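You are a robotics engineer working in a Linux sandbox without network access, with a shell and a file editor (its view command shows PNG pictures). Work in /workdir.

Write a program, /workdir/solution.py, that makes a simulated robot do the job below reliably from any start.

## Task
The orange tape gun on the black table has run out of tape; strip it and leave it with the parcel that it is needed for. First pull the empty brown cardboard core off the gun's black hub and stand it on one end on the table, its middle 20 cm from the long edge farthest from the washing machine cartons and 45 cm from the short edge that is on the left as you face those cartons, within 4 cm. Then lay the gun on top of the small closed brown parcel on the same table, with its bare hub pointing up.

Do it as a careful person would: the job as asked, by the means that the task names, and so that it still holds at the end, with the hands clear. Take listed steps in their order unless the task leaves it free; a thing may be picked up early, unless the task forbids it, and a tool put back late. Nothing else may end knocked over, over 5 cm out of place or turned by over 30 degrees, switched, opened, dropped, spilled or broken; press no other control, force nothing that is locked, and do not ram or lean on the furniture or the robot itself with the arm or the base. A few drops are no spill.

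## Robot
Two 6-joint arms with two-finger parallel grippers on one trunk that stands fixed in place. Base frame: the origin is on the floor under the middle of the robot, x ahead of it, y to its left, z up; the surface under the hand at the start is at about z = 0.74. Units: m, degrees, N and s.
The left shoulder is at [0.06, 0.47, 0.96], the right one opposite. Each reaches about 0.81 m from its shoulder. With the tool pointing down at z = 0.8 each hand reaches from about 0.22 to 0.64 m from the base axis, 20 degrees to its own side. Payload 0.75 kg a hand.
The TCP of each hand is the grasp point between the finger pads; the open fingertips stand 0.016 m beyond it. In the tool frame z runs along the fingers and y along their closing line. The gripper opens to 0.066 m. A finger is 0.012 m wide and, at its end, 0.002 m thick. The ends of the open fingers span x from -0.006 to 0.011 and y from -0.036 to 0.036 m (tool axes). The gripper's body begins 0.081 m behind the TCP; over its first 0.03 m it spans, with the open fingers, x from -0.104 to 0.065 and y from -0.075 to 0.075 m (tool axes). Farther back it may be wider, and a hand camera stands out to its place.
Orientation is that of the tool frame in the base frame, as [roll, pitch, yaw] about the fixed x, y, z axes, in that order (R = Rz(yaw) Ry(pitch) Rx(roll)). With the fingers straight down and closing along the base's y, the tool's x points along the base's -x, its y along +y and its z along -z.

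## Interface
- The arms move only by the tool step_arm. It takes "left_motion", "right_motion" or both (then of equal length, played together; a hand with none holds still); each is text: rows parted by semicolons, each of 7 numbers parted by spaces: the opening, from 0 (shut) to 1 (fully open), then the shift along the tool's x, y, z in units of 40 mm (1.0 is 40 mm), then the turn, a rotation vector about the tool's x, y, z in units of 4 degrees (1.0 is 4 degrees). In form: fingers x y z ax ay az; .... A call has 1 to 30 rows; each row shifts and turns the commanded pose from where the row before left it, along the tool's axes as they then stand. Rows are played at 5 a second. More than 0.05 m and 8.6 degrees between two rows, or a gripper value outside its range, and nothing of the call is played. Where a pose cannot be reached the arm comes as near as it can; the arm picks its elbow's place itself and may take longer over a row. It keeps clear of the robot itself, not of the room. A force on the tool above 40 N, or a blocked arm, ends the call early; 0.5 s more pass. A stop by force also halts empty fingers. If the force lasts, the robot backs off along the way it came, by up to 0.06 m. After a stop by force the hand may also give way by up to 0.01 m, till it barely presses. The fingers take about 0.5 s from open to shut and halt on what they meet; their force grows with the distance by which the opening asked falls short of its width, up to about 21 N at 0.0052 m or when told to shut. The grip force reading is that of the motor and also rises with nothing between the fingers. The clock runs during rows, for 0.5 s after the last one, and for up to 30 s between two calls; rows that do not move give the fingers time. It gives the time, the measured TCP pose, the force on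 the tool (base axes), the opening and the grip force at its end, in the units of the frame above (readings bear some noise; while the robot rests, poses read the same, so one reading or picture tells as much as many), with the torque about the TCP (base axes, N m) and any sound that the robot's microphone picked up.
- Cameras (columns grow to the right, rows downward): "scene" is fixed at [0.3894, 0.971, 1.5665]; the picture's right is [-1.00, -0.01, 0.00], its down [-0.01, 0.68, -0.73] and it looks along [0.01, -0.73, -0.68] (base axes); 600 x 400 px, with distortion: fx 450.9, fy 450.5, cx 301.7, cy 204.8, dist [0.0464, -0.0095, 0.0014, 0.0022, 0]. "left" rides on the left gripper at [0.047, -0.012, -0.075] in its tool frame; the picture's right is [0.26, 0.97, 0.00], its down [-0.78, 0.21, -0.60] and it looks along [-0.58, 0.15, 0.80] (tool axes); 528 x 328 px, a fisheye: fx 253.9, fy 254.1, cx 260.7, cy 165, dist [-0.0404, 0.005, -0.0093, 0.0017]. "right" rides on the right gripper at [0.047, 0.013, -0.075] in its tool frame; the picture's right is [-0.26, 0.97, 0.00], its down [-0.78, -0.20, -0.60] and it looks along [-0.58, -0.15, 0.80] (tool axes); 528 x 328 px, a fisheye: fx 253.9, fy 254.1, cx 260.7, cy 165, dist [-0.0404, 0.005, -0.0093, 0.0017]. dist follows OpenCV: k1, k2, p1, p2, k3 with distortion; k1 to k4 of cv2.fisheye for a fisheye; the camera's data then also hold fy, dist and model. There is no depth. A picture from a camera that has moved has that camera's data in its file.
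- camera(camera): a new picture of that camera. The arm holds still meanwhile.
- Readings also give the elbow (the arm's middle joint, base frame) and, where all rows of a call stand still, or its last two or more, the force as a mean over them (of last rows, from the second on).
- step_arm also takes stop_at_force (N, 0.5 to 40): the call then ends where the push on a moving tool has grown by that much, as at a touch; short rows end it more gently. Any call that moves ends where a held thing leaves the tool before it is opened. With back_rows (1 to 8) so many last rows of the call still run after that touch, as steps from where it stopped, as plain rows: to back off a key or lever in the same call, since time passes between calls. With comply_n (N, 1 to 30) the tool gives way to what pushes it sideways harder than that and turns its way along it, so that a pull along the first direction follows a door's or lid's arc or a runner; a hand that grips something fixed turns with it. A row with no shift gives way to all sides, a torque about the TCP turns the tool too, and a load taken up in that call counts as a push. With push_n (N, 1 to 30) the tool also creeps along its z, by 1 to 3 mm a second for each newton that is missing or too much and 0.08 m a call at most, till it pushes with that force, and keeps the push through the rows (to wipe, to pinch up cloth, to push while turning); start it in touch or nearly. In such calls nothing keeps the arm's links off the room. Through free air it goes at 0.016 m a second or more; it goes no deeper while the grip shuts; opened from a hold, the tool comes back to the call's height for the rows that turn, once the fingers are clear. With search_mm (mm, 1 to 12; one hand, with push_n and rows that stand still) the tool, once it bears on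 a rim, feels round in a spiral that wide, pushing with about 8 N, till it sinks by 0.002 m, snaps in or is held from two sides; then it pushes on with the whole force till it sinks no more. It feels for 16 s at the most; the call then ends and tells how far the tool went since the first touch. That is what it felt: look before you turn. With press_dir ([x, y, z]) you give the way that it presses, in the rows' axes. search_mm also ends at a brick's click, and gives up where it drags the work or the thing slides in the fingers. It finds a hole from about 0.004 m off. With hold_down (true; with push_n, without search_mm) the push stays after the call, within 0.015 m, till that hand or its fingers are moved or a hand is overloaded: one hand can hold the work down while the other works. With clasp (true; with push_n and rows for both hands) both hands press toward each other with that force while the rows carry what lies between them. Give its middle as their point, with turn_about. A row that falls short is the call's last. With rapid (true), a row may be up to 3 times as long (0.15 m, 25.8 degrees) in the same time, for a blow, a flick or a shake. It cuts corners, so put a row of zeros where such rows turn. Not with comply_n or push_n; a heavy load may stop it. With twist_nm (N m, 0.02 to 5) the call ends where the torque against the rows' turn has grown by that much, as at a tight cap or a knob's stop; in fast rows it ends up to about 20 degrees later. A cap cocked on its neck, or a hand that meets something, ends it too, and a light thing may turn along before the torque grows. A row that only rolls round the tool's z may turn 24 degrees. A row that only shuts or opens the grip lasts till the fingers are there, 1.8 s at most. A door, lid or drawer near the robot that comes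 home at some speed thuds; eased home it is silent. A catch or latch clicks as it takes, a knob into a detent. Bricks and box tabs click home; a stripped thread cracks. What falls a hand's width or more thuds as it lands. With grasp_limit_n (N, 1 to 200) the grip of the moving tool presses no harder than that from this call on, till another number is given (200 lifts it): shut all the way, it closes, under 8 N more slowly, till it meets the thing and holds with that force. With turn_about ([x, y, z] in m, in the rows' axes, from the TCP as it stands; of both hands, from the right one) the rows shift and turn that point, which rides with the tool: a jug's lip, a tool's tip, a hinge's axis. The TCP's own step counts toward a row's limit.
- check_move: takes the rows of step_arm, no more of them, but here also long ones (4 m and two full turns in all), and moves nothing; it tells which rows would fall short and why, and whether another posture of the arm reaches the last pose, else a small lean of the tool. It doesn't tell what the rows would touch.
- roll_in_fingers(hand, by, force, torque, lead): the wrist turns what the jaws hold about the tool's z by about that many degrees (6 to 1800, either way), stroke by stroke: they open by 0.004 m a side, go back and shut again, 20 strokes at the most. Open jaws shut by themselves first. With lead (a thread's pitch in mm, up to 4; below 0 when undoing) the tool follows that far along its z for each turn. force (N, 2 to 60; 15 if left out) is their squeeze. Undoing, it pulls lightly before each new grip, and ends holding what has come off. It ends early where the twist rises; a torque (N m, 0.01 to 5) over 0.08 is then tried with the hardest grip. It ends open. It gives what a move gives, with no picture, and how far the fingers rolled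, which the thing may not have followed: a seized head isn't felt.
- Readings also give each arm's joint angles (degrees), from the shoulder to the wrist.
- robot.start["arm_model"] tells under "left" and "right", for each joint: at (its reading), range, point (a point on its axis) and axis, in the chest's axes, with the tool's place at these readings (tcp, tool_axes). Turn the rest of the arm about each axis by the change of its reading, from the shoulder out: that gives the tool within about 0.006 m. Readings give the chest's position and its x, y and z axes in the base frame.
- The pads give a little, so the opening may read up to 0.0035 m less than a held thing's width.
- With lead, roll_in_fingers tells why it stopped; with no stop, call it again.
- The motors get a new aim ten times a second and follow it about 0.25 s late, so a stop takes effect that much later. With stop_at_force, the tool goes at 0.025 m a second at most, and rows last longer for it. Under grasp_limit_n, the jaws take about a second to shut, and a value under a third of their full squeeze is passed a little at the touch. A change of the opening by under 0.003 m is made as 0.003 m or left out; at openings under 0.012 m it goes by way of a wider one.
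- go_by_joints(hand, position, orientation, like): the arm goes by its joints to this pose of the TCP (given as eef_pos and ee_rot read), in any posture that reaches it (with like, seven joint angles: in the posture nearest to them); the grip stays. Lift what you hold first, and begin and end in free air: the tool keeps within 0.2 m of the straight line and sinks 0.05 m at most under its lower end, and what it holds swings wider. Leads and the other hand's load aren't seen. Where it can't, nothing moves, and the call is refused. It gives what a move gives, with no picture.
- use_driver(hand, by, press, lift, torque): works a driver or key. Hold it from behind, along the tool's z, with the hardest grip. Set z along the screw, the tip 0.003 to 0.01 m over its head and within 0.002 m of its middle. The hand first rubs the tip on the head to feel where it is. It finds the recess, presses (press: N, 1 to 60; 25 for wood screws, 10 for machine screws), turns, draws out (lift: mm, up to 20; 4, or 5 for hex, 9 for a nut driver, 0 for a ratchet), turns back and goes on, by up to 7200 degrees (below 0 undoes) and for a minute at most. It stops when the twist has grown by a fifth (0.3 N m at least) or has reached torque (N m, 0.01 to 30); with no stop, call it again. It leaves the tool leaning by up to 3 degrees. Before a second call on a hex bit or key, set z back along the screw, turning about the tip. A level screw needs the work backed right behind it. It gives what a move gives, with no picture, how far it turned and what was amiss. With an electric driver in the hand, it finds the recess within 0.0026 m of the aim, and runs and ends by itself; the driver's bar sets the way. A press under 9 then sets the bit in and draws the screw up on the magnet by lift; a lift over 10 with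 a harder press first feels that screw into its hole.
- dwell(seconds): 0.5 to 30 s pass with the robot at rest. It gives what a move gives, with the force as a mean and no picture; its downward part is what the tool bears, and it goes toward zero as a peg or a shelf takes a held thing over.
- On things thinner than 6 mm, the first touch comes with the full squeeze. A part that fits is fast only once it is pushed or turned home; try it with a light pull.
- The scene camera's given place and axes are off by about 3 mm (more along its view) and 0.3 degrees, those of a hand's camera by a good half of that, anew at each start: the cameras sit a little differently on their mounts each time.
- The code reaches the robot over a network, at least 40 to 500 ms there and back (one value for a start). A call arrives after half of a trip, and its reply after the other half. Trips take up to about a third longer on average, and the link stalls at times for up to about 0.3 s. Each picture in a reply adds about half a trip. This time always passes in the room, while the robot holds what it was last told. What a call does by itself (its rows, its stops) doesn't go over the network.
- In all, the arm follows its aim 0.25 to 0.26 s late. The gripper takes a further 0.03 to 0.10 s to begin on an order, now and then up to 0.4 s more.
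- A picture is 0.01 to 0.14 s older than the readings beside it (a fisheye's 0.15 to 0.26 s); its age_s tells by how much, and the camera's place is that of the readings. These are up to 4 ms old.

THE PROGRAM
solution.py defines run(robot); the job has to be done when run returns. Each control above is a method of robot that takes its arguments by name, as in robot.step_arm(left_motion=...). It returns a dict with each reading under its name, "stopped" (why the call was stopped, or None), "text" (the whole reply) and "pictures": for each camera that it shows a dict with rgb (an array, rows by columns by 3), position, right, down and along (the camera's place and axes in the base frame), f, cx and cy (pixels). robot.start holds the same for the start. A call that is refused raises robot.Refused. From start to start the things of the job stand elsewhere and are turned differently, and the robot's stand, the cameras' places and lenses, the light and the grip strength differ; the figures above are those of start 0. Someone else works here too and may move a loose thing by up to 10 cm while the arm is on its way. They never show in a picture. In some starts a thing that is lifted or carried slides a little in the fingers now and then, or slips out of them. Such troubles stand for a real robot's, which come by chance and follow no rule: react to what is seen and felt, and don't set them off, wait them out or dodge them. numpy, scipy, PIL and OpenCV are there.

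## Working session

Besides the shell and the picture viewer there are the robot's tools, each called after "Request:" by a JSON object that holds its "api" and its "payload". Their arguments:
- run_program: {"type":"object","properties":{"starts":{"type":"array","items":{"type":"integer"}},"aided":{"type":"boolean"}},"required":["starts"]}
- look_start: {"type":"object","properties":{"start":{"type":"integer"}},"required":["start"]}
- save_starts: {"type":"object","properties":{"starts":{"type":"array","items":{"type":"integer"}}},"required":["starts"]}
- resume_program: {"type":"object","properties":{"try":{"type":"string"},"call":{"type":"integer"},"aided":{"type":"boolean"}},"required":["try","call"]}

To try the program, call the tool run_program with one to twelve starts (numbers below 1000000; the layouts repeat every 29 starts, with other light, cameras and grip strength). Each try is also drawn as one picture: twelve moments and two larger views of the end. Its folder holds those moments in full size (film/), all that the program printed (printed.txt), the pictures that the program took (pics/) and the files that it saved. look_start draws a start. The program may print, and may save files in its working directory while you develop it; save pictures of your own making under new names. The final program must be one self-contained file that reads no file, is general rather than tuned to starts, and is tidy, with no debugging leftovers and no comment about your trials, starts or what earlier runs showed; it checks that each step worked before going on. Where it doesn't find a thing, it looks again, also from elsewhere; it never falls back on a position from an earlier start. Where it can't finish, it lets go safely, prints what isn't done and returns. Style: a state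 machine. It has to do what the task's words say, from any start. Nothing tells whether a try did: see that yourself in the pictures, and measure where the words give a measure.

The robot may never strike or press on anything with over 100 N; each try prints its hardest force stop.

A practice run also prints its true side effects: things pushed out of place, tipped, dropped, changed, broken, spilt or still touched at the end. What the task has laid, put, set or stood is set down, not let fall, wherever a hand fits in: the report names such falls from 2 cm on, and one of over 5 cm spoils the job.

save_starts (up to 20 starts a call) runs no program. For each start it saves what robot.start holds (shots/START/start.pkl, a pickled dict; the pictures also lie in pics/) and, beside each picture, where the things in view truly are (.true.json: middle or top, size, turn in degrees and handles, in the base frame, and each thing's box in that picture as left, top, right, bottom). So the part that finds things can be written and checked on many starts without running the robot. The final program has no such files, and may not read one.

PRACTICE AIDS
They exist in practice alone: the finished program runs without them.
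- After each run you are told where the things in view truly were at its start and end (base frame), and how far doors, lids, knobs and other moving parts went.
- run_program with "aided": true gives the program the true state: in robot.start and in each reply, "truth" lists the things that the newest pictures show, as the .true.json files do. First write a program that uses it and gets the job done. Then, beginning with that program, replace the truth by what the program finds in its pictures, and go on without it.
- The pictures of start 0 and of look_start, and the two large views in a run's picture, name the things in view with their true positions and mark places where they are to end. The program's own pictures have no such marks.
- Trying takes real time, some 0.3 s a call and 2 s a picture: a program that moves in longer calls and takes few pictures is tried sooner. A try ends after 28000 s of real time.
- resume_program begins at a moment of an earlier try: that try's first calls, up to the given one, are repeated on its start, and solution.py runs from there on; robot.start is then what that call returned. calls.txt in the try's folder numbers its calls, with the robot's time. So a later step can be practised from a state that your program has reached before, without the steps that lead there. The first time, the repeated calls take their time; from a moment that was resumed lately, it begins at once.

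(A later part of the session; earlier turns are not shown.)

```bash
cd /workdir; ls -la . src dev runs; wc -l src/*.py; cat src/a_head.py src/b_shapes.py
```

```text
.:
total 64
drwxr-xr-x  8 agent agent  4096 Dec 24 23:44 .
drwxr-xr-x 22 root  root   4096 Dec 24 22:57 ..
drwxr-xr-x  2 agent agent  4096 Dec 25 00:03 dev
drwxr-xr-x  2 agent agent  4096 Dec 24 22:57 pics
drwxr-xr-x  9 agent agent  4096 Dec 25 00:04 runs
drwxr-xr-x 62 agent agent  4096 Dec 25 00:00 shots
-rw-r--r--  1 agent agent 29627 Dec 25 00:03 solution.py
drwxr-xr-x  2 agent agent  4096 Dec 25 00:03 src
drwxr-xr-x  3 agent agent  4096 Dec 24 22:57 start0

dev:
total 21880
drwxr-xr-x 2 agent agent    4096 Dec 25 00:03 .
drwxr-xr-x 8 agent agent    4096 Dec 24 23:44 ..
-rw-r--r-- 1 agent agent 3120276 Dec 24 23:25 Q.pkl
-rw-r--r-- 1 agent agent 3120276 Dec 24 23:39 Q2.pkl
-rw-r--r-- 1 agent agent 3120276 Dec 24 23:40 Q3.pkl
-rw-r--r-- 1 agent agent    3118 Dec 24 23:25 ba.py
-rw-r--r-- 1 agent agent    1214 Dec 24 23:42 col.py
-rw-r--r-- 1 agent agent    1096 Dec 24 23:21 common.py
-rw-r--r-- 1 agent agent    1156 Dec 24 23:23 e1.py
-rw-r--r-- 1 agent agent     601 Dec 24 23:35 e2.py
-rw-r--r-- 1 agent agent     992 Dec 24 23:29 e3.py
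-rw-r--r-- 1 agent agent    2696 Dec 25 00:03 e4.py
-rw-r--r-- 1 agent agent     990 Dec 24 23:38 fing.py
-rw-r--r-- 1 agent agent    1352 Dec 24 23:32 fr.py
-rw-r--r-- 1 agent agent     866 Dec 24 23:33 fr2.py
-rw-r--r-- 1 agent agent 3126237 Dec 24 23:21 m0.png
-rw-r--r-- 1 agent agent 3014158 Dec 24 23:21 m1.png
-rw-r--r-- 1 agent agent 4096170 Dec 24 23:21 m2.png
-rw-r--r-- 1 agent agent     398 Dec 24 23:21 mont.py
-rw-r--r-- 1 agent agent     646 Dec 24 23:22 orth.py
-rw-r--r-- 1 agent agent    1000 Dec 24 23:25 orth2.py
-rw-r--r-- 1 agent agent    3838 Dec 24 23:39 ref.py
-rw-r--r-- 1 agent agent    3650 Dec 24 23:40 ref2.py
-rw-r--r-- 1 agent agent     737 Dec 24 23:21 summ.py
-rw-r--r-- 1 agent agent     992 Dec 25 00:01 t_hand.py
-rw-r--r-- 1 agent agent    1053 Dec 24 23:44 t_scene.py
-rw-r--r-- 1 agent agent     879 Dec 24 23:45 t_tab.py
-rw-r--r-- 1 agent agent     742 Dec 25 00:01 t_table.py
-rw-r--r-- 1 agent agent     628 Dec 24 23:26 v.py
-rw-r--r-- 1 agent agent    1929 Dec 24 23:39 vis0.py
-rw-r--r-- 1 agent agent    3522 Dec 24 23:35 xlib.py
-rw-r--r-- 1 agent agent 2683780 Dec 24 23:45 z.png
-rw-r--r-- 1 agent agent     588 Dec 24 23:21 zoom.py
-rw-r--r-- 1 agent agent     988 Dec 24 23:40 zoomg.py

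runs:
total 36
drwxr-xr-x 9 agent agent 4096 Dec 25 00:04 .
drwxr-xr-x 8 agent agent 4096 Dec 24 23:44 ..
drwxr-xr-x 4 agent agent 4096 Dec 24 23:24 003_start1
drwxr-xr-x 4 agent agent 4096 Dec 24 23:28 004_start1
drwxr-xr-x 4 agent agent 4096 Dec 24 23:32 005_start1
drwxr-xr-x 4 agent agent 4096 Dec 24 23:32 005_start4
drwxr-xr-x 4 agent agent 4096 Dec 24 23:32 005_start8
drwxr-xr-x 4 agent agent 4096 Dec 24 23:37 006_start1
drwxr-xr-x 4 agent agent 4096 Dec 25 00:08 008_start3

src:
total 40
drwxr-xr-x 2 agent agent  4096 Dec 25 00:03 .
drwxr-xr-x 8 agent agent  4096 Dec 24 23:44 ..
-rw-r--r-- 1 agent agent  2692 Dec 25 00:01 a_head.py
-rw-r--r-- 1 agent agent  6208 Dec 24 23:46 b_shapes.py
-rw-r--r-- 1 agent agent 10866 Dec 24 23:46 c_vision.py
-rw-r--r-- 1 agent agent  7165 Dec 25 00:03 d_arm.py
   96 src/a_head.py
  117 src/b_shapes.py
  184 src/c_vision.py
  148 src/d_arm.py
  545 total
"""Strip the empty core off a tape gun, stand it on the table and lay the gun on the parcel.

Lengths are in metres and angles in degrees; the drawings of the things are in millimetres.
"""
import itertools
import warnings
from collections import namedtuple

import cv2
import numpy as np
from scipy.spatial.transform import Rotation

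warnings.filterwarnings("ignore", message="Gimbal lock")

MM = 0.001
UP = np.array([0.0, 0.0, 1.0])
TABLE_Z = 0.74
TABLE_SIZE = (0.81, 1.20)
PARCEL_SIZE = (0.26, 0.20, 0.12)
CORE_RADIUS, CORE_HEIGHT, CORE_SEAT = 0.040, 0.072, 0.007
GOAL_FROM_NEAR_EDGE, GOAL_FROM_LEFT_EDGE = 0.20, 0.45


# ---------------------------------------------------------------- geometry

def turn(vector):
    """The rotation matrix of a rotation vector."""
    return Rotation.from_rotvec(vector, degrees=True).as_matrix()


def turn_vector(matrix):
    return Rotation.from_matrix(matrix).as_rotvec(degrees=True)


def unit(vector):
    return vector / np.linalg.norm(vector, axis=-1, keepdims=True)


def ramp(value, low, high):
    return np.clip((value - low) / (high - low), 0, 1)


class Pose:
    """A position p with axes R (as columns)."""

    def __init__(self, p, R=None):
        self.p = np.array(p, float)
        self.R = np.eye(3) if R is None else np.array(R, float)

    @staticmethod
    def level(x, y, z, yaw=0.0):
        return Pose([x, y, z], turn([0, 0, yaw]))

    def __mul__(self, other):
        return Pose(self.apply(other.p), self.R @ other.R)

    def apply(self, points):
        return np.asarray(points) @ self.R.T + self.p

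    def inverse(self):
        return Pose(-self.p @ self.R, self.R.T)

    def shifted(self, shift):
        return Pose(self.p + shift, self.R)

    def raised(self, height):
        return self.shifted(UP * height)

    def turned(self, matrix, about):
        return Pose(about + matrix @ (self.p - about), matrix @ self.R)

    def toward(self, other, share):
        swing = turn_vector(other.R @ self.R.T)
        return Pose(self.p + share * (other.p - self.p), turn(share * swing) @ self.R)

    def distance(self, other):
        return np.linalg.norm(other.p - self.p)

    def angle(self, other):
        return np.linalg.norm(turn_vector(other.R @ self.R.T))

    @property
    def yaw(self):
        return np.degrees(np.arctan2(self.R[1, 0] - self.R[0, 1], self.R[0, 0] + self.R[1, 1]))

    @property
    def tilt(self):
        return np.degrees(np.arccos(np.clip(self.R[2, 2], -1, 1)))

    @property
    def righting(self):
        """The least turn that sets the z axis upright."""
        axis = np.cross(self.R[:, 2], UP)
        return turn(axis / (np.linalg.norm(axis) + 1e-12) * self.tilt)


# ---------------------------------------------------------------- what the things look like

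def circle(radius, count=32):
    angle = np.arange(count) * 2 * np.pi / count
    return radius * np.c_[np.cos(angle), np.sin(angle)]


def rectangle(length, width):
    return np.array([[-1, -1], [1, -1], [1, 1], [-1, 1]]) * [length / 2, width / 2]


def outline(corners, z, step=4, bright_inside=True, closed=True, facing=0):
    """Edge samples of a level, anticlockwise polygon: point, normal to the bright side, facing.

    With facing 1 (or -1) a sample counts only if the camera is on its bright (or dark) side.
    """
    corners = np.array(corners, float)
    ends = np.roll(corners, -1, axis=0)
    rows = []
    for a, b in list(zip(corners, ends))[:None if closed else -1]:
        count = max(1, round(np.linalg.norm(b - a) / step))
        tx, ty = unit(b - a) * (1 if bright_inside else -1)
        for share in (np.arange(count) + 0.5) / count:
            rows.append([*(a + share * (b - a)) * MM, z * MM, -ty, tx, 0, facing])
    return np.array(rows)


def beside(corners, z, offset, step):
    """Points that run along a polygon, offset to its inside."""
    samples = outline(corners, z, step)
    return samples[:, :3] + samples[:, 3:6] * offset * MM


# edges: samples for the exact fit. probes: (colour cue, points, weight) for the rough search.
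# posts: upright cylinders (x, y, radius, top) that fill the thing. yaws: its distinct turns.
Shape = namedtuple("Shape", "name edges probes posts middle grid yaws")

# The gun lies on its base plate; its origin is under the hub, and the handle runs toward x.
TOP_PLATE = [(19.7, -114.6), (22.7, -117.9), (36.2, -117.4), (70.3, -107.9), (75.2, -103.6),
             (76.7, -95.7), (74.4, -87.5), (68.6, -83.4), (34.0, -77.3), (19.3, -77.9),
             (16.2, -80.3)]
HANDLE = [(96.5, -30.0), (108.1, -27.0), (118.0, -16.4), (131.8, -15.2), (141.6, -8.4),
          (153.8, -7.3), (163.6, -0.8), (176.5, 1.0), (188.0, 7.3), (206.5, 8.8), (210.1, 15.0),
          (199.9, 43.5), (191.9, 45.6), (176.0, 36.4), (135.2, 23.8), (105.6, 7.6), (93.2, 4.3)]
INLAY = [(126.2, 8.6), (128.2, -6.1), (195.0, 16.9), (189.2, 33.1)]
WALL = [(82.9, -57.2), (95.4, -56.0), (88.9, 8.0), (77.4, 6.4)]
LABEL = [(60.9, -53.1), (77.8, -51.4), (74.8, -17.0), (58.1, -18.5)]
WALL_TOP, KNOB_TOP = 0.0734, 0.093

GUN_EDGES = np.vstack([
    outline(TOP_PLATE, 84), outline(HANDLE, 56, closed=False), outline(WALL, 73.4),
    outline(INLAY, 56.3, bright_inside=False), outline(LABEL, 3),
    outline([(88, 12.3), (45, 13.3)], 3, closed=False),
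    outline([(0, -45), (14.4, -105)], 3, closed=False)])
GUN_PROBES = [
    ("orange", beside(TOP_PLATE, 84, 6, 15), 0.3), ("orange", beside(HANDLE, 56, 3, 15), 0.4),
    ("orange", beside(WALL, 73, 5, 30), 0.15), ("orange", np.array([[0, 0, 0.088]]), 0.05),
    ("orange", beside(HANDLE[3:14], 45, -22, 25), -0.3),
    ("orange", np.c_[circle(0.028, 10), np.full(10, 0.07)], -0.15),
    ("red", np.array([[30, -55, 3], [50, -45, 3], [60, 0, 3], [50, -70, 3]]) * MM, 0.1)]
GUN_POSTS = np.array(
    [(0, 0, 13, 93), (64, -97, 14, 84), (35, -98, 21, 84), (97, -65, 4, 78), (89, -82, 6, 78),
     (112, -71, 6, 55), (0, -118, 14, 78)]
    + [(83.5 + 0.1 * s, 2 - s, 6, 73) for s in range(0, 56, 9)]
    + [(105 + 18 * s, -10 + 7.4 * s, 16, 56) for s in range(6)]) * MM


def rim_edges(z):
    return np.vstack([outline(circle(42.3), z, 10), outline(circle(37.7), z, 10, False)])


def rim_probes(z, weight):
    def ring(radius):
        return np.c_[circle(radius, 20), np.full(20, z)] * MM
    return [("ridge", ring(40), weight), ("ridge", ring(29), -0.5 * weight)]


ALL_ROUND = np.arange(0, 360, 5.0)
GUN_MIDDLE = np.array([0.085, -0.035, 0.0])
BARE_GUN = Shape("gun", np.vstack([GUN_EDGES, outline(circle(12, 12), 88.5, 10)]), GUN_PROBES,
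                 np.vstack([GUN_POSTS, [0, 0, 0.036, 0.070]]), GUN_MIDDLE, 0.004, ALL_ROUND)
LOADED_GUN = Shape("gun", np.vstack([GUN_EDGES, rim_edges(79) + [0.0005, 0.001, 0, 0, 0, 0, 0]]),
                   GUN_PROBES + rim_probes(79, 0.3), np.vstack([GUN_POSTS, [0, 0, 0.043, 0.079]]),
                   GUN_MIDDLE, 0.004, ALL_ROUND)
CORE = Shape("core", rim_edges(72),
             rim_probes(72, 1.0) + [("warm", np.c_[circle(0.054, 20), np.full(20, 0.072)], -0.3)],
             np.array([[0, 0, 0.043, 0.072]]), np.zeros(3), 0.002, [0.0])
ROLL = Shape("roll", np.vstack([outline(circle(37.7), 72, 10, False), outline(circle(58), 72, 10)]),
             rim_probes(72, 0.5) + [("olive", np.c_[circle(0.051, 20), np.full(20, 0.072)], 0.7)],
             np.array([[0, 0, 0.060, 0.072]]), np.zeros(3), 0.003, [0.0])

LID = rectangle(*np.array(PARCEL_SIZE[:2]) / MM)
PARCEL = Shape("parcel",
               np.vstack([outline(LID, 120, 10), outline(LID, 0, 25, facing=-1),
                          outline([(-120, -24), (120, -24)], 120, 15, closed=False),
                          outline([(120, 24), (-120, 24)], 120, 15, closed=False)]),
               [("tan", beside(LID, 120, 12, 35), 0.6), ("tan", beside(LID, 120, 60, 60), 0.4),
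                ("tan", beside(LID, 120, -14, 35), -0.6), ("warm", beside(LID, 0, 12, 60), 0.3),
                ("warm", beside(LID, 0, -16, 60), -0.3)],
               np.zeros((0, 4)), np.zeros(3), 0.007, np.arange(0, 180, 5.0))

# The table's edge next to the robot is left out: the robot's stand often hides it.
BOARD = rectangle(*np.array(TABLE_SIZE) / MM)
BOARD_EDGE = outline(BOARD, 0, 35, closed=False)
TABLE = Shape("table",
              np.vstack([outline(BOARD, 0, 20, False, closed=False, facing=-1),
                         outline(BOARD, -18, 20, False, closed=False, facing=1)]),
              [("slate", BOARD_EDGE[:, :3] + 0.012 * BOARD_EDGE[:, 3:6], 2.0),
               ("slate", BOARD_EDGE[:, :3] - 0.012 * BOARD_EDGE[:, 3:6], -2.0),
               ("slate", beside(BOARD, 0, 80, 120), 0.5)],
              np.zeros((0, 4)), np.zeros(3), 0.006, np.arange(-30, 30.5, 1.0))

# The hull of a finger in the tool's axes, with y counted outward from its pad.
FINGER = np.array([[11, 0, 17], [-3, 0, 17], [11, 3, 17], [17, 38, -26], [-10, 38, -26],
                   [17, 45, -60], [16, 0, -60], [-15, 0, -60]]) * MM
```

```bash
cd /workdir; cat src/c_vision.py src/d_arm.py
```

```text
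# ---------------------------------------------------------------- finding things in pictures

# match: the share of the edges in view that lie on an edge of the picture. seen: the share of
# all edges that do. spread: the standard error of the thing's middle.
Sighting = namedtuple("Sighting", "pose match seen spread")


class Picture:
    """A camera picture with its geometry and its colour cues."""

    def __init__(self, data):
        self.data = data
        axes = np.column_stack([data["right"], data["down"], data["along"]])
        self.camera = Pose(data["position"], Rotation.from_matrix(axes).as_matrix())
        self.fisheye = data.get("model") == "fisheye"
        rgb = np.asarray(data["rgb"], np.float32)
        self.light = cv2.GaussianBlur(np.sqrt(rgb @ np.float32([0.7, 0.3, 0]) / 255), (0, 0), 0.7)
        self.usable = np.zeros(self.light.shape, np.float32)
        self.usable[3:-3, 3:-3] = 1
        red, green, blue = np.moveaxis(cv2.GaussianBlur(rgb, (0, 0), 0.7) + 8, 2, 0)
        redness, yellowness = np.log(red / green), np.log(green / blue)
        warm = ramp(redness + yellowness, 0.05, 0.2)
        reddish = ramp(redness - 0.6 * yellowness, 0.04, 0.16)
        width = 15 if self.fisheye else 5
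        ridge = cv2.morphologyEx(self.light, cv2.MORPH_TOPHAT, np.ones((width, width), np.uint8))
        self.cues = {
            "warm": warm,
            "red": reddish,
            "orange": reddish * ramp(red, 60, 120),
            "tan": np.maximum(warm, 0.5) * (1 - reddish) * ramp(red, 60, 110),
            "olive": warm * ramp(redness, 0.12, 0.04) * ramp(green, 40, 70),
            "ridge": ramp(ridge, 0.02, 0.14) * (1 - reddish),
            "slate": ramp(-yellowness, -0.05, 0.22)}

    def project(self, points):
        x, y, z = np.moveaxis((points - self.camera.p) @ self.camera.R, -1, 0)
        k = self.data["dist"]
        if self.fisheye:
            r = np.hypot(x, y) + 1e-12
            theta = np.minimum(np.arctan2(r, z), 1.5)
            t = theta ** 2
            scale = theta * (1 + t * (k[0] + t * (k[1] + t * (k[2] + t * k[3])))) / r
            u, v = x * scale, y * scale
        else:
            a, b = (np.clip(c / np.maximum(z, 1e-3), -1.3, 1.3) for c in (x, y))
            t = a * a + b * b
            scale = 1 + t * (k[0] + t * (k[1] + t * k[4]))
            u = a * scale + 2 * k[2] * a * b + k[3] * (t + 2 * a * a)
            v = b * scale + 2 * k[3] * a * b + k[2] * (t + 2 * b * b)
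        return np.stack([self.data["f"] * u + self.data["cx"],
                         self.data["fy"] * v + self.data["cy"]], axis=-1)

    @staticmethod
    def sample(image, pixels):
        grid = np.atleast_2d(pixels[..., 0]), np.atleast_2d(pixels[..., 1])
        values = cv2.remap(image, *(g.astype(np.float32) for g in grid), cv2.INTER_LINEAR,
                           borderMode=cv2.BORDER_REPLICATE)
        return values.reshape(pixels.shape[:-1])

    def mask_fingers(self, tool, opening):
        """Marks as unusable what the camera's own fingers and its lens rim cover."""
        shares = np.linspace(0, 1, 12)[:, None]
        mask = np.zeros(self.usable.shape, np.uint8)
        for side in (1, -1):
            hull = tool.apply((FINGER + [0, opening / 2, 0]) * [1, side, 1])
            for a, b in itertools.combinations(hull, 2):
                line = self.project(a + shares * (b - a)).astype(np.int32)
                cv2.polylines(mask, [line], False, 1, 3)
        contours, _ = cv2.findContours(mask, cv2.RETR_EXTERNAL, cv2.CHAIN_APPROX_NONE)
        cv2.drawContours(mask, contours, -1, 1, -1)
        rows, columns = np.indices(mask.shape)
        mask[np.hypot(columns - self.data["cx"], rows - self.data["cy"]) > self.data["f"]] = 1
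        self.usable[mask > 0] = 0

    def mask_balls(self, balls):
        """Marks as unusable what the given balls (x, y, z, radius) cover."""
        for ball in balls:
            middle = self.project(ball[:3])
            radius = np.linalg.norm(self.project(ball[:3] + self.camera.R[:, 0] * ball[3]) - middle)
            cv2.circle(self.usable, tuple(int(c) for c in middle), int(radius), 0, -1)

    def search(self, shape, near, reach, yaws, keep):
        """The best level poses of a shape by colour, with its middle within reach of near."""
        step = shape.grid
        probes = [(cue, points - shape.middle, weight) for cue, points, weight in shape.probes]
        pad = int(max(np.hypot(*points[:, :2].T).max() for _, points, _ in probes) / step) + 2
        nx, ny = (np.broadcast_to(reach, 2) / step).astype(int)
        xs, ys = (near[i] + step * np.arange(-n - pad, n + pad + 1) for i, n in enumerate((nx, ny)))
        maps = []
        for cue, points, weight in probes:
            plane = np.stack(np.meshgrid(xs, ys, [near[2] + points[0, 2]], indexing="ij"), -1)
            image = self.cues[cue] if shape is TABLE else self.cues[cue] * self.usable
            values = self.sample(np.float32(image), self.project(plane[:, :, 0]))
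            maps.append(cv2.GaussianBlur(values, (0, 0), 0.7) * np.float32(weight / len(points)))
        scores = np.zeros((len(yaws), 2 * nx + 1, 2 * ny + 1), np.float32)
        for score, yaw in zip(scores, yaws):
            spin = turn([0, 0, yaw])[:2, :2]
            for values, (_, points, _) in zip(maps, probes):
                for i, j in np.rint(points[:, :2] @ spin.T / step).astype(int) + pad:
                    score += values[i:i + 2 * nx + 1, j:j + 2 * ny + 1]
        found = []
        for _ in range(keep):
            k, i, j = np.unravel_index(scores.argmax(), scores.shape)
            middle = Pose.level(xs[i + pad], ys[j + pad], near[2], yaws[k])
            found.append((middle * Pose(-shape.middle), scores[k, i, j]))
            scores[max(k - 1, 0):k + 2, max(i - 2, 0):i + 3, max(j - 2, 0):j + 3] = -9
        return found

    def in_view(self, shape, pose):
        """Which edge samples of a shape the camera can see."""
        points, normals, facing = shape.edges[:, :3], shape.edges[:, 3:6], shape.edges[:, 6]
        rays = pose.inverse().apply(self.camera.p) - points
        visible = (facing * np.sum(rays * normals, axis=1) >= 0) & (rays[:, 2] > 0.005)
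        for x, y, radius, top in shape.posts:
            run = rays[:, :2] * ((top - points[:, 2]) / np.maximum(rays[:, 2], 0.005))[:, None]
            to_post = [x, y] - points[:, :2]
            share = np.clip(np.sum(run * to_post, axis=1) / (np.sum(run * run, axis=1) + 1e-12), 0, 1)
            gap = np.linalg.norm(to_post - share[:, None] * run, axis=1)
            visible &= (top < points[:, 2] + 0.003) | (gap > radius)
        return visible & (self.sample(self.usable, self.project(pose.apply(points))) > 0.99)

    def find_edges(self, points, normals, tangents, reach, either_way):
        """For each sample: the picture's normal, the offset along it to an edge, and a weight."""
        pixels = self.project(points)
        along = unit(self.project(points + 1e-4 * tangents) - pixels + 1e-12)
        across = np.c_[-along[:, 1], along[:, 0]]
        across *= np.sign(np.sum((self.project(points + 1e-4 * normals) - pixels) * across, 1))[:, None]
        offsets = np.arange(-np.ceil(reach) - 1, np.ceil(reach) + 1.1, 0.5)
        lines = pixels[:, None] + offsets[:, None] * across[:, None]
        profile = sum(self.sample(self.light, lines + k * along[:, None]) for k in (-1, 0, 1)) / 3
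        slope = profile[:, 2:] - profile[:, :-2]
        slope = np.abs(slope) if either_way else slope
        before, peak, after, offsets = slope[:, :-2], slope[:, 1:-1], slope[:, 2:], offsets[2:-2]
        merit = np.minimum(peak, 0.08) * np.exp(-(offsets / reach) ** 2)
        merit *= (peak >= before) & (peak >= after) & (self.sample(self.usable, lines[:, 2:-2]) > 0.9)
        best = np.arange(len(points)), merit.argmax(axis=1)
        bend = np.minimum(before[best] - 2 * peak[best] + after[best], -1e-6)
        offset = offsets[best[1]] + np.clip(0.25 * (before[best] - after[best]) / bend, -0.25, 0.25)
        return across, offset, ramp(peak[best], 0.01, 0.04) * (merit[best] > 0)

    def fit(self, shape, pose, reach, height_error, tilt_error):
        """Moves a pose till the shape's edges, sought within reach, lie on those of the picture."""
        first = pose
        pivot = shape.middle + UP * shape.edges[:, 2].mean()
        prior = 1 / np.array([0.03, 0.03, height_error, *np.radians([tilt_error, tilt_error, 20])]) ** 2
        widest = reach * self.data["f"] / np.linalg.norm(pose.apply(pivot) - self.camera.p)
        for pixels in np.geomspace(max(widest, 2.0), 1.5, 9):
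            edges = shape.edges[self.in_view(shape, pose)]
            if len(edges) < 12:
                return Sighting(pose, 0.0, 0.0, 1.0)
            points, normals = pose.apply(edges[:, :3]), edges[:, 3:6] @ pose.R.T
            tangents = np.cross(normals, pose.R[:, 2])
            across, offset, weight = self.find_edges(points, normals, tangents, pixels, shape is TABLE)
            pull = np.stack([np.sum((self.project(points + 1e-4 * axis) - self.project(points)) * across, 1)
                             for axis in np.eye(3)], axis=1) / 1e-4
            middle = pose.apply(pivot)
            jacobian = np.c_[pull, np.cross(points - middle, pull)]
            so_far = np.r_[middle - first.apply(pivot), np.radians(turn_vector(pose.R @ first.R.T))]
            change = np.zeros(6)
            for _ in range(3):
                trust = 0.25 * weight / (1 + ((offset - jacobian @ change) / (0.35 * pixels)) ** 2)
                normal = jacobian.T @ (jacobian * trust[:, None]) + np.diag(prior)
                change = np.linalg.solve(normal, jacobian.T @ (trust * offset) - prior * so_far)
            pose = pose.turned(turn(np.degrees(change[3:])), middle).shifted(change[:3])
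        hits = np.sum(weight * ramp(np.abs(offset - jacobian @ change), 1.5, 0.7))
        spread = np.sqrt(np.trace(np.linalg.inv(normal)[:3, :3]))
        return Sighting(pose, hits / len(edges), hits / len(shape.edges), spread)

    def locate(self, shape, near, reach, yaws=None):
        """The best sighting of a thing that rests level at the height of near."""
        yaws = shape.yaws if yaws is None else yaws
        errors = (0.012, 6.0) if self.fisheye else (1e-4, 0.01)
        candidates = self.search(shape, near, reach, yaws, keep=6)
        best, best_merit = None, -np.inf
        for pose, score in candidates:
            sighting = self.fit(shape, pose, max(2 * shape.grid, 0.012 if self.fisheye else 0.008), *errors)
            sighting = self.fit(shape, sighting.pose, shape.grid, *errors)
            merit = sighting.match + sighting.seen + score
            if merit > best_merit:
                best, best_merit = sighting, merit
        self.last_score = best_merit - best.match - best.seen
        return best


# ---------------------------------------------------------------- the arms

UPPER_ARM, FOREARM, HAND, ELBOW_BEND = 0.3059, 0.300, 0.1998, 11.31
FULL_OPENING = 0.066
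FINGERTIP = np.array([0.0045, 0.0, 0.016])
JOINT_RANGE = np.array([[-170, -100, 18, -170, 6, -172], [170, 67, 175, 170, 123, 172]])
# Where each joint comes to rest, relative to its command, after moving up or down its scale.
REST_RISING = np.array([-0.18, 0.10, -0.08, -0.22, -0.28, -0.23])
REST_FALLING = np.array([0.18, 2.22, 0.92, 0.22, 0.26, 0.23])

# Balls (x, y, z, radius) that fill the hand; for a finger, y counts outward from its pad.
FINGER_BALLS = np.array([(4, 3, 9, 6), (2, 8, -5, 11), (11, 13, -25, 14), (-11, 13, -25, 14),
                         (0, 20, -52, 22)]) * MM
BODY_BALLS = np.array([(0, -48, -85, 28), (0, 0, -85, 30), (0, 48, -85, 28), (48, 0, -88, 22),
                       (-45, 0, -112, 20), (-80, 0, -108, 30), (0, 0, -130, 35), (0, 0, -165, 35),
                       (0, 0, -200, 38)]) * MM


def hand_balls(tool, opening):
    fingers = [(FINGER_BALLS + [0, opening / 2, 0, 0]) * [1, side, 1, 1] for side in (1, -1)]
    balls = np.vstack(fingers + [BODY_BALLS])
    return np.c_[tool.apply(balls[:, :3]), balls[:, 3]]


def fingertips_at(point, down, closing):
    """The tool pose that has the fingertips at point, with the given z and y axes."""
    axes = np.column_stack([np.cross(closing, down), closing, down])
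    return Pose(point - axes @ FINGERTIP, axes)


class Arm:
    """One arm: its kinematics, and moves that make up for the play in its joints."""

    def __init__(self, robot, side, readings):
        self.robot, self.side, self.readings = robot, side, readings
        self.shoulder = np.array([0.06, 0.47 if side == "left" else -0.47, 0.96])
        self.lean = np.eye(3)  # turns the tool's axes as read into its axes as seen
        self.rest = (REST_RISING + REST_FALLING) / 2
        self.opening = FULL_OPENING

    @property
    def read_pose(self):
        axes = Rotation.from_euler("xyz", self.readings[self.side + "_ee_rot"], degrees=True)
        return Pose(self.readings[self.side + "_eef_pos"], axes.as_matrix())

    @property
    def tool(self):
        pose = self.read_pose
        return Pose(pose.p, self.lean @ pose.R)

    @property
    def width(self):
        return self.readings[self.side + "_width"]

    def joints(self, tool):
        """The joint angles for a tool pose, with the elbow up and the wrist bent down."""
        axes = self.lean.T @ tool.R
        x, y, z = tool.p - HAND * axes[:, 2] - self.shoulder
        span = np.sqrt(x * x + y * y + z * z)
        heading, slope = np.degrees([np.arctan2(y, x), np.arctan2(np.hypot(x, y), z)])
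        upper, lower = (np.degrees(np.arccos(np.clip((a * a + span * span - b * b) / (2 * a * span), -1, 1)))
                        for a, b in ((UPPER_ARM, FOREARM), (FOREARM, UPPER_ARM)))
        forearm = Rotation.from_euler("ZY", [heading, slope + lower], degrees=True).as_matrix()
        wrist = Rotation.from_matrix(forearm.T @ axes).as_euler("ZYZ", degrees=True)
        return np.r_[heading, slope - upper - ELBOW_BEND, upper + lower + ELBOW_BEND, wrist]

    def links(self, joints):
        """The elbow, the wrist and the tool's pose at the given joint angles."""
        upper, forearm = (Rotation.from_euler("ZY", [joints[0], pitch], degrees=True).as_matrix()
                          for pitch in (joints[1] + ELBOW_BEND, joints[1] + joints[2]))
        elbow = self.shoulder + UPPER_ARM * upper[:, 2]
        wrist = elbow + FOREARM * forearm[:, 2]
        axes = forearm @ Rotation.from_euler("ZYZ", joints[3:], degrees=True).as_matrix()
        return elbow, wrist, Pose(wrist + HAND * axes[:, 2], self.lean @ axes)

    def slack(self, tool):
        """How many degrees the joints keep from their limits; below zero it is out of reach."""
        joints = self.joints(tool)
        return min((joints - JOINT_RANGE[0]).min(), (JOINT_RANGE[1] - joints).min())

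    def balls(self, tool=None, opening=None):
        """Balls that fill the hand and the forearm."""
        tool = tool or self.tool
        elbow, wrist, _ = self.links(self.joints(tool))
        forearm = np.c_[np.linspace(elbow, wrist, 6)[:-1], np.full(5, 0.04)]
        return np.vstack([hand_balls(tool, self.width if opening is None else opening), forearm])

    def play(self, rows, **options):
        """Plays rows; False if they were stopped early."""
        for first in range(0, len(rows), 30):
            text = ";".join(" ".join(f"{value:.4f}" for value in [self.opening / FULL_OPENING, *row])
                            for row in rows[first:first + 30])
            self.readings.update(self.robot.step_arm(**{self.side + "_motion": text}, **options))
            if self.readings["stopped"]:
                return False
        return True

    def follow(self, path):
        """Moves through joint angles, leading each joint by what it lags in its direction."""
        anchor = self.joints(self.tool)
        command = self.links(anchor - self.rest)[2]
        rows = []
        for joints in path:
            moved = np.abs(joints - anchor) > 0.08
            self.rest = np.where(moved, np.where(joints > anchor, REST_RISING, REST_FALLING), self.rest)
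            anchor = np.where(moved, joints, anchor)
            start, end = command, self.links(joints - self.rest)[2]
            count = int(max(start.distance(end) / 0.045, start.angle(end) / 8)) + 1
            for share in np.arange(1, count + 1) / count:
                target = start.toward(end, share)
                axes = self.lean.T @ command.R
                rows.append(np.r_[(target.p - command.p) @ axes / 0.04,
                                  turn_vector(command.R.T @ target.R) / 4])
                command = target
        return self.play(rows)

    def move(self, *targets, pace=0.02):
        """Moves the tool on straight lines through the targets, pace at a time."""
        path, start = [], self.tool
        for end in targets:
            count = max(2, int(max(start.distance(end) / pace, start.angle(end) / 5)) + 1)
            path += [self.joints(start.toward(end, share)) for share in np.arange(1, count + 1) / count]
            start = end
        return self.follow(path)

    def settle(self, target, pace=0.02, within=0.0015):
        """Moves to the target and makes up for what is left."""
        for _ in range(3):
            if not self.move(target, pace=pace):
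                return False
            if self.tool.distance(target) < within:
                break
        return True

    def swing_path(self, target):
        start, end = self.joints(self.tool), self.joints(target)
        count = int(max(self.tool.distance(target) / 0.025, np.abs(end - start).max() / 7)) + 2
        return start + np.arange(1, count + 1)[:, None] / count * (end - start)

    def swing(self, target):
        """Moves to the target with all joints turning evenly."""
        return self.follow(self.swing_path(target))

    def set_opening(self, opening, **options):
        self.opening = opening
        return self.play([np.zeros(6)] * 2, **options)
```

```bash
cd /workdir; cat dev/e4.py; cat dev/v.py; cat dev/common.py; cat runs/008_start3/printed.txt; ls runs/008_start3 runs/008_start3/film
```

```text
import pickle
np.set_printoptions(precision=1,suppress=True,linewidth=160)
WALL_NORMAL=unit(np.array([.995,.1,0]))
def wall_grip(y,z,lean,sign):
    tip=np.array([86-0.1*(y+25),y,z])*MM
    return fingertips_at(tip,turn(WALL_NORMAL*lean)@-UP,sign*WALL_NORMAL)
def rim_grip(phi,z,sign,r=0.040):
    e=turn([0,0,phi])[:,0]
    return fingertips_at(e*r+UP*z,-UP,sign*e)
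def run(robot):
    rd=dict(robot.start);L,R=Arm(robot,'left',rd),Arm(robot,'right',rd);log=[robot.start]
    def snap(a):
        c=robot.camera(camera=a.side if a else 'scene');c['state']=dict(rd);log.append(c)
        T={t['name']:t for t in c['truth']}
        print('  TR',len(log)-1,[(T[n]['centre'],T[n].get('tilt')) for n in('empty tape core','orange tape gun') if n in T])
        p=Picture(list(c['pictures'].values())[0])
        if a: p.camera=p.camera.turned(a.lean,a.tool.p);p.mask_fingers(a.tool,a.width)
        return p
    def look(a,g,level=True,wide=True):
        p=snap(a)
        s=p.locate(LOADED_GUN,g.apply(GUN_MIDDLE),.04,g.yaw+np.arange(-15,16,5)) if wide else p.fit(LOADED_GUN,g,.01,.012,6)
        q=s.pose
        if level: C=q.righting;q=q.turned(C,a.tool.p);a.lean=C@a.lean
        print('look',a.side,q.p*1000,'yaw %.1f tilt %.1f m%.2f s%.2f sp%.1f'%(q.yaw,s.pose.tilt,s.match,s.seen,s.spread*1000))
        return q
    def st(t,a,tg): print(t,(a.tool.p-tg.p)*1000,'F',np.array(rd[a.side+'_contact_force']),'w',a.width,rd['stopped'])
    g=Picture(robot.start['pictures']['scene']).locate(LOADED_GUN,[.55,-.1,TABLE_Z],.3).pose
    H=wall_grip(-22,57,30,-1)
    R.opening=.034
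    print(R.joints(g*H),(g*H).R[:,0])
    R.swing((g*H).raised(.07));g=look(R,g)
    R.settle((g*H).raised(.03));g=look(R,g,wide=False)
    R.settle(g*H,pace=.008);st('at',R,g*H)
    R.set_opening(0);st('shut',R,g*H);g=look(R,g,False,False);G=R.tool.inverse()*g
    t0=R.tool
    R.settle(t0.raised(.025),pace=.008,within=.003);st('lift',R,t0.raised(.025));look(R,R.tool*G,False,False)
    t1=t0.shifted([-.02,.07,0])
    R.move(t1.raised(.025));R.move(t1.raised(-.008),pace=.006);st('down',R,t1);g=look(R,R.tool*G,False,False)
    P=rim_grip(80,.0705,1);P2=rim_grip(80,.0705,-1)
    print(L.joints(g*P),L.joints(g*P2))
    L.opening=.018
    L.swing((g*P).raised(.08));st('above',L,(g*P).raised(.08));g=look(L,g)
    L.settle((g*P).raised(.03));g=look(L,g,wide=False)
    L.settle((g*P).raised(.012),pace=.006);L.move(g*P,pace=.004);st('at',L,g*P);look(L,g,False,False)
    L.set_opening(0);st('shut',L,g*P);snap(L);snap(None)
    t=L.tool
    for z in(6,12,20,30,45,60,75,95):
        L.move(t.raised(z*MM),pace=.005);st('pull %d'%z,L,t.raised(z*MM));snap(L)
    snap(None)
    pickle.dump(log,open('log.pkl','wb'))
import sys,pickle,numpy as np,cv2,glob
run=sorted(glob.glob('runs/*'))[-1] if sys.argv[1]=='last' else glob.glob('runs/%s_*'%sys.argv[1])[0]
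log=pickle.load(open(run+'/log.pkl','rb'))
sel=[int(a) for a in sys.argv[2:]] or range(1,len(log))
ims=[]
for i in sel:
    for k,p in log[i]['pictures'].items():
        im=cv2.resize(p['rgb'][:,:,::-1],(528,328),interpolation=cv2.INTER_AREA);im=(255*(im/255.)**0.75).astype(np.uint8)
        cv2.putText(im,str(i),(5,20),0,0.7,(0,255,255),2);ims.append(im)
while len(ims)%3: ims.append(ims[0]*0)
cv2.imwrite('dev/z.png',np.vstack([np.hstack(ims[i:i+3]) for i in range(0,len(ims),3)]))
import pickle,json,numpy as np,cv2
def load(s):
    d=pickle.load(open(f'/workdir/shots/{s}/start.pkl','rb'))
    T={}
    for c in ('scene','left','right'):
        for t in json.load(open(f'/workdir/shots/{s}/pics/000_{c}.true.json'))['things']: T[t['name']]=t
    return d,T
def project(p,P):
    P=np.asarray(P,float)
    d=P-np.asarray(p['position'])
    x=d@np.asarray(p['right']);y=d@np.asarray(p['down']);z=d@np.asarray(p['along'])
    k=p['dist']
    if p['model']=='fisheye':
        r=np.hypot(x,y)+1e-12;th=np.arctan2(r,z);t2=th*th
        td=th*(1+t2*(k[0]+t2*(k[1]+t2*(k[2]+t2*k[3]))))
        u=x/r*td;v=y/r*td
    else:
        a=x/z;b=y/z;r2=a*a+b*b;rad=1+r2*(k[0]+r2*(k[1]+r2*k[4]))
        u=a*rad+2*k[2]*a*b+k[3]*(r2+2*a*a);v=b*rad+k[2]*(r2+2*b*b)+2*k[3]*a*b
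    return np.stack([p['f']*u+p['cx'],p['fy']*v+p['cy']],-1)
def ortho(p,z,x0,x1,y0,y1,res):
    xs=np.arange(x1,x0,-res);ys=np.arange(y1,y0,-res)
    X,Y=np.meshgrid(xs,ys,indexing='ij')
    uv=project(p,np.stack([X,Y,X*0+z],-1)).astype(np.float32)
    return cv2.remap(p['rgb'],uv[...,0],uv[...,1],cv2.INTER_CUBIC)
[ 31.   41.9  79.7  35.8  50.5 -86. ] [ 0.1 -0.9 -0.5]
  TR 1 [([0.397, -0.077, 0.783], 0), ([0.487, -0.116, 0.782], 0)]
look right [401.  -73.1 743.2] yaw -3.0 tilt 1.7 m0.91 s0.59 sp0.7
  TR 2 [([0.397, -0.077, 0.783], 0), ([0.487, -0.116, 0.782], 0)]
look right [400.5 -72.6 742.3] yaw -3.2 tilt 0.0 m0.86 s0.48 sp0.6
at [0.5 0.7 1.3] F [4.8 4.5 7.3] w 0.0342 None
shut [-1.2  0.5  1.6] F [0.5 2.  6.6] w 0.0125 None
  TR 3 [([0.394, -0.078, 0.788], 3), ([0.483, -0.117, 0.783], 3)]
look right [394.3 -73.5 748.1] yaw -3.6 tilt 3.5 m0.72 s0.26 sp0.7
lift [0.  1.3 0.3] F [  0.4  -0.2 -14.5] w 0.0125 None
  TR 4 [([0.394, -0.075, 0.814], 3), ([0.483, -0.114, 0.808], 3)]
look right [394.9 -70.4 774.3] yaw -3.1 tilt 3.5 m0.63 s0.21 sp0.8
down [-0.6  2.   3.4] F [-16.  -14.1   8.5] w 0.0128 None
  TR 5 [([0.371, -0.009, 0.801], 13), ([0.459, -0.046, 0.783], 13)]
look right [375.1  -0.2 757.1] yaw -8.6 tilt 8.1 m0.31 s0.14 sp1.1
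[-48.7  50.2  53.1  -7.5  80.  -28.6] [-49.2  48.1  56.9  -7.6  78.2 151.2]
above [ 0.3  1.6 -6.2] F [-21.7  22.5  -4.9] w 0.0183 None
  TR 6 [([0.371, -0.008, 0.802], 13), ([0.459, -0.046, 0.783], 13)]
look left [383.7 -25.9 737.9] yaw 3.5 tilt 7.4 m0.55 s0.20 sp2.4
  TR 7 [([0.375, -0.011, 0.802], 13), ([0.463, -0.05, 0.783], 13)]
look left [391.2 -21.2 738.9] yaw 0.9 tilt 3.3 m0.58 s0.18 sp1.2
at [ 1.2 -7.3 54.7] F [-8.2  4.2 21.5] w 0.0183 None
  TR 8 [([0.376, -0.011, 0.802], 13), ([0.463, -0.05, 0.783], 13)]
look left [392.3 -22.4 738.9] yaw 0.9 tilt 0.3 m0.66 s0.27 sp1.2
shut [ 0.5 -6.6 54.6] F [-17.7  16.3  18.4] w 0.0 None
  TR 9 [([0.376, -0.011, 0.802], 13), ([0.463, -0.05, 0.783], 13)]
  TR 10 [([0.376, -0.011, 0.802], 13), ([0.464, -0.05, 0.783], 13)]
pull 6 [-2.   2.3 -5.5] F [ 11.7 -18.4  11. ] w 0.0 None
  TR 11 [([0.376, -0.011, 0.802], 13), ([0.464, -0.05, 0.783], 13)]
pull 12 [ -1.6   5.2 -10.5] F [-12.9  12.4   0.2] w 0.0 None
  TR 12 [([0.376, -0.011, 0.802], 13), ([0.464, -0.05, 0.783], 13)]
pull 20 [ 3.5  1.7 -3.3] F [-6.2  9.3  0.3] w 0.0 None
  TR 13 [([0.376, -0.011, 0.802], 13), ([0.464, -0.05, 0.783], 13)]
pull 30 [ -0.4   0.8 -12.8] F [ 7.6 -8.3 -0.5] w 0.0 None
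  TR 14 [([0.376, -0.011, 0.802], 13), ([0.464, -0.05, 0.783], 13)]
pull 45 [-0.5  0.   2.7] F [-10.5  12.9  -7.9] w 0.0 None
  TR 15 [([0.376, -0.011, 0.802], 13), ([0.464, -0.05, 0.783], 13)]
pull 60 [-1.5  0.2 -8.2] F [-20.1  22.9  -6.1] w 0.0 None
  TR 16 [([0.376, -0.011, 0.802], 13), ([0.464, -0.05, 0.783], 13)]
pull 75 [-0.9 -0.9 -0.9] F [-10.8  12.6  -0.9] w 0.0 None
  TR 17 [([0.376, -0.011, 0.802], 13), ([0.464, -0.05, 0.783], 13)]
pull 95 [-0.6  5.2  0.3] F [ 1.7 -2.8 -4.9] w 0.0 None
  TR 18 [([0.376, -0.011, 0.802], 13), ([0.464, -0.05, 0.783], 13)]
  TR 19 [([0.376, -0.011, 0.802], 13), ([0.464, -0.05, 0.783], 13)]
runs/008_start3:
calls.txt
film
film.png
log.pkl
pics
printed.txt
solution.py

runs/008_start3/film:
00_0s.png
01_5s.png
02_11s.png
03_17s.png
04_24s.png
05_30s.png
06_35s.png
07_36s.png
08_41s.png
09_47s.png
10_52s.png
11_52s.png
```

```bash
cd /workdir; python3 dev/v.py 008 1 2 3 4 5 6 7 8 10
```

```text
(no output)
```

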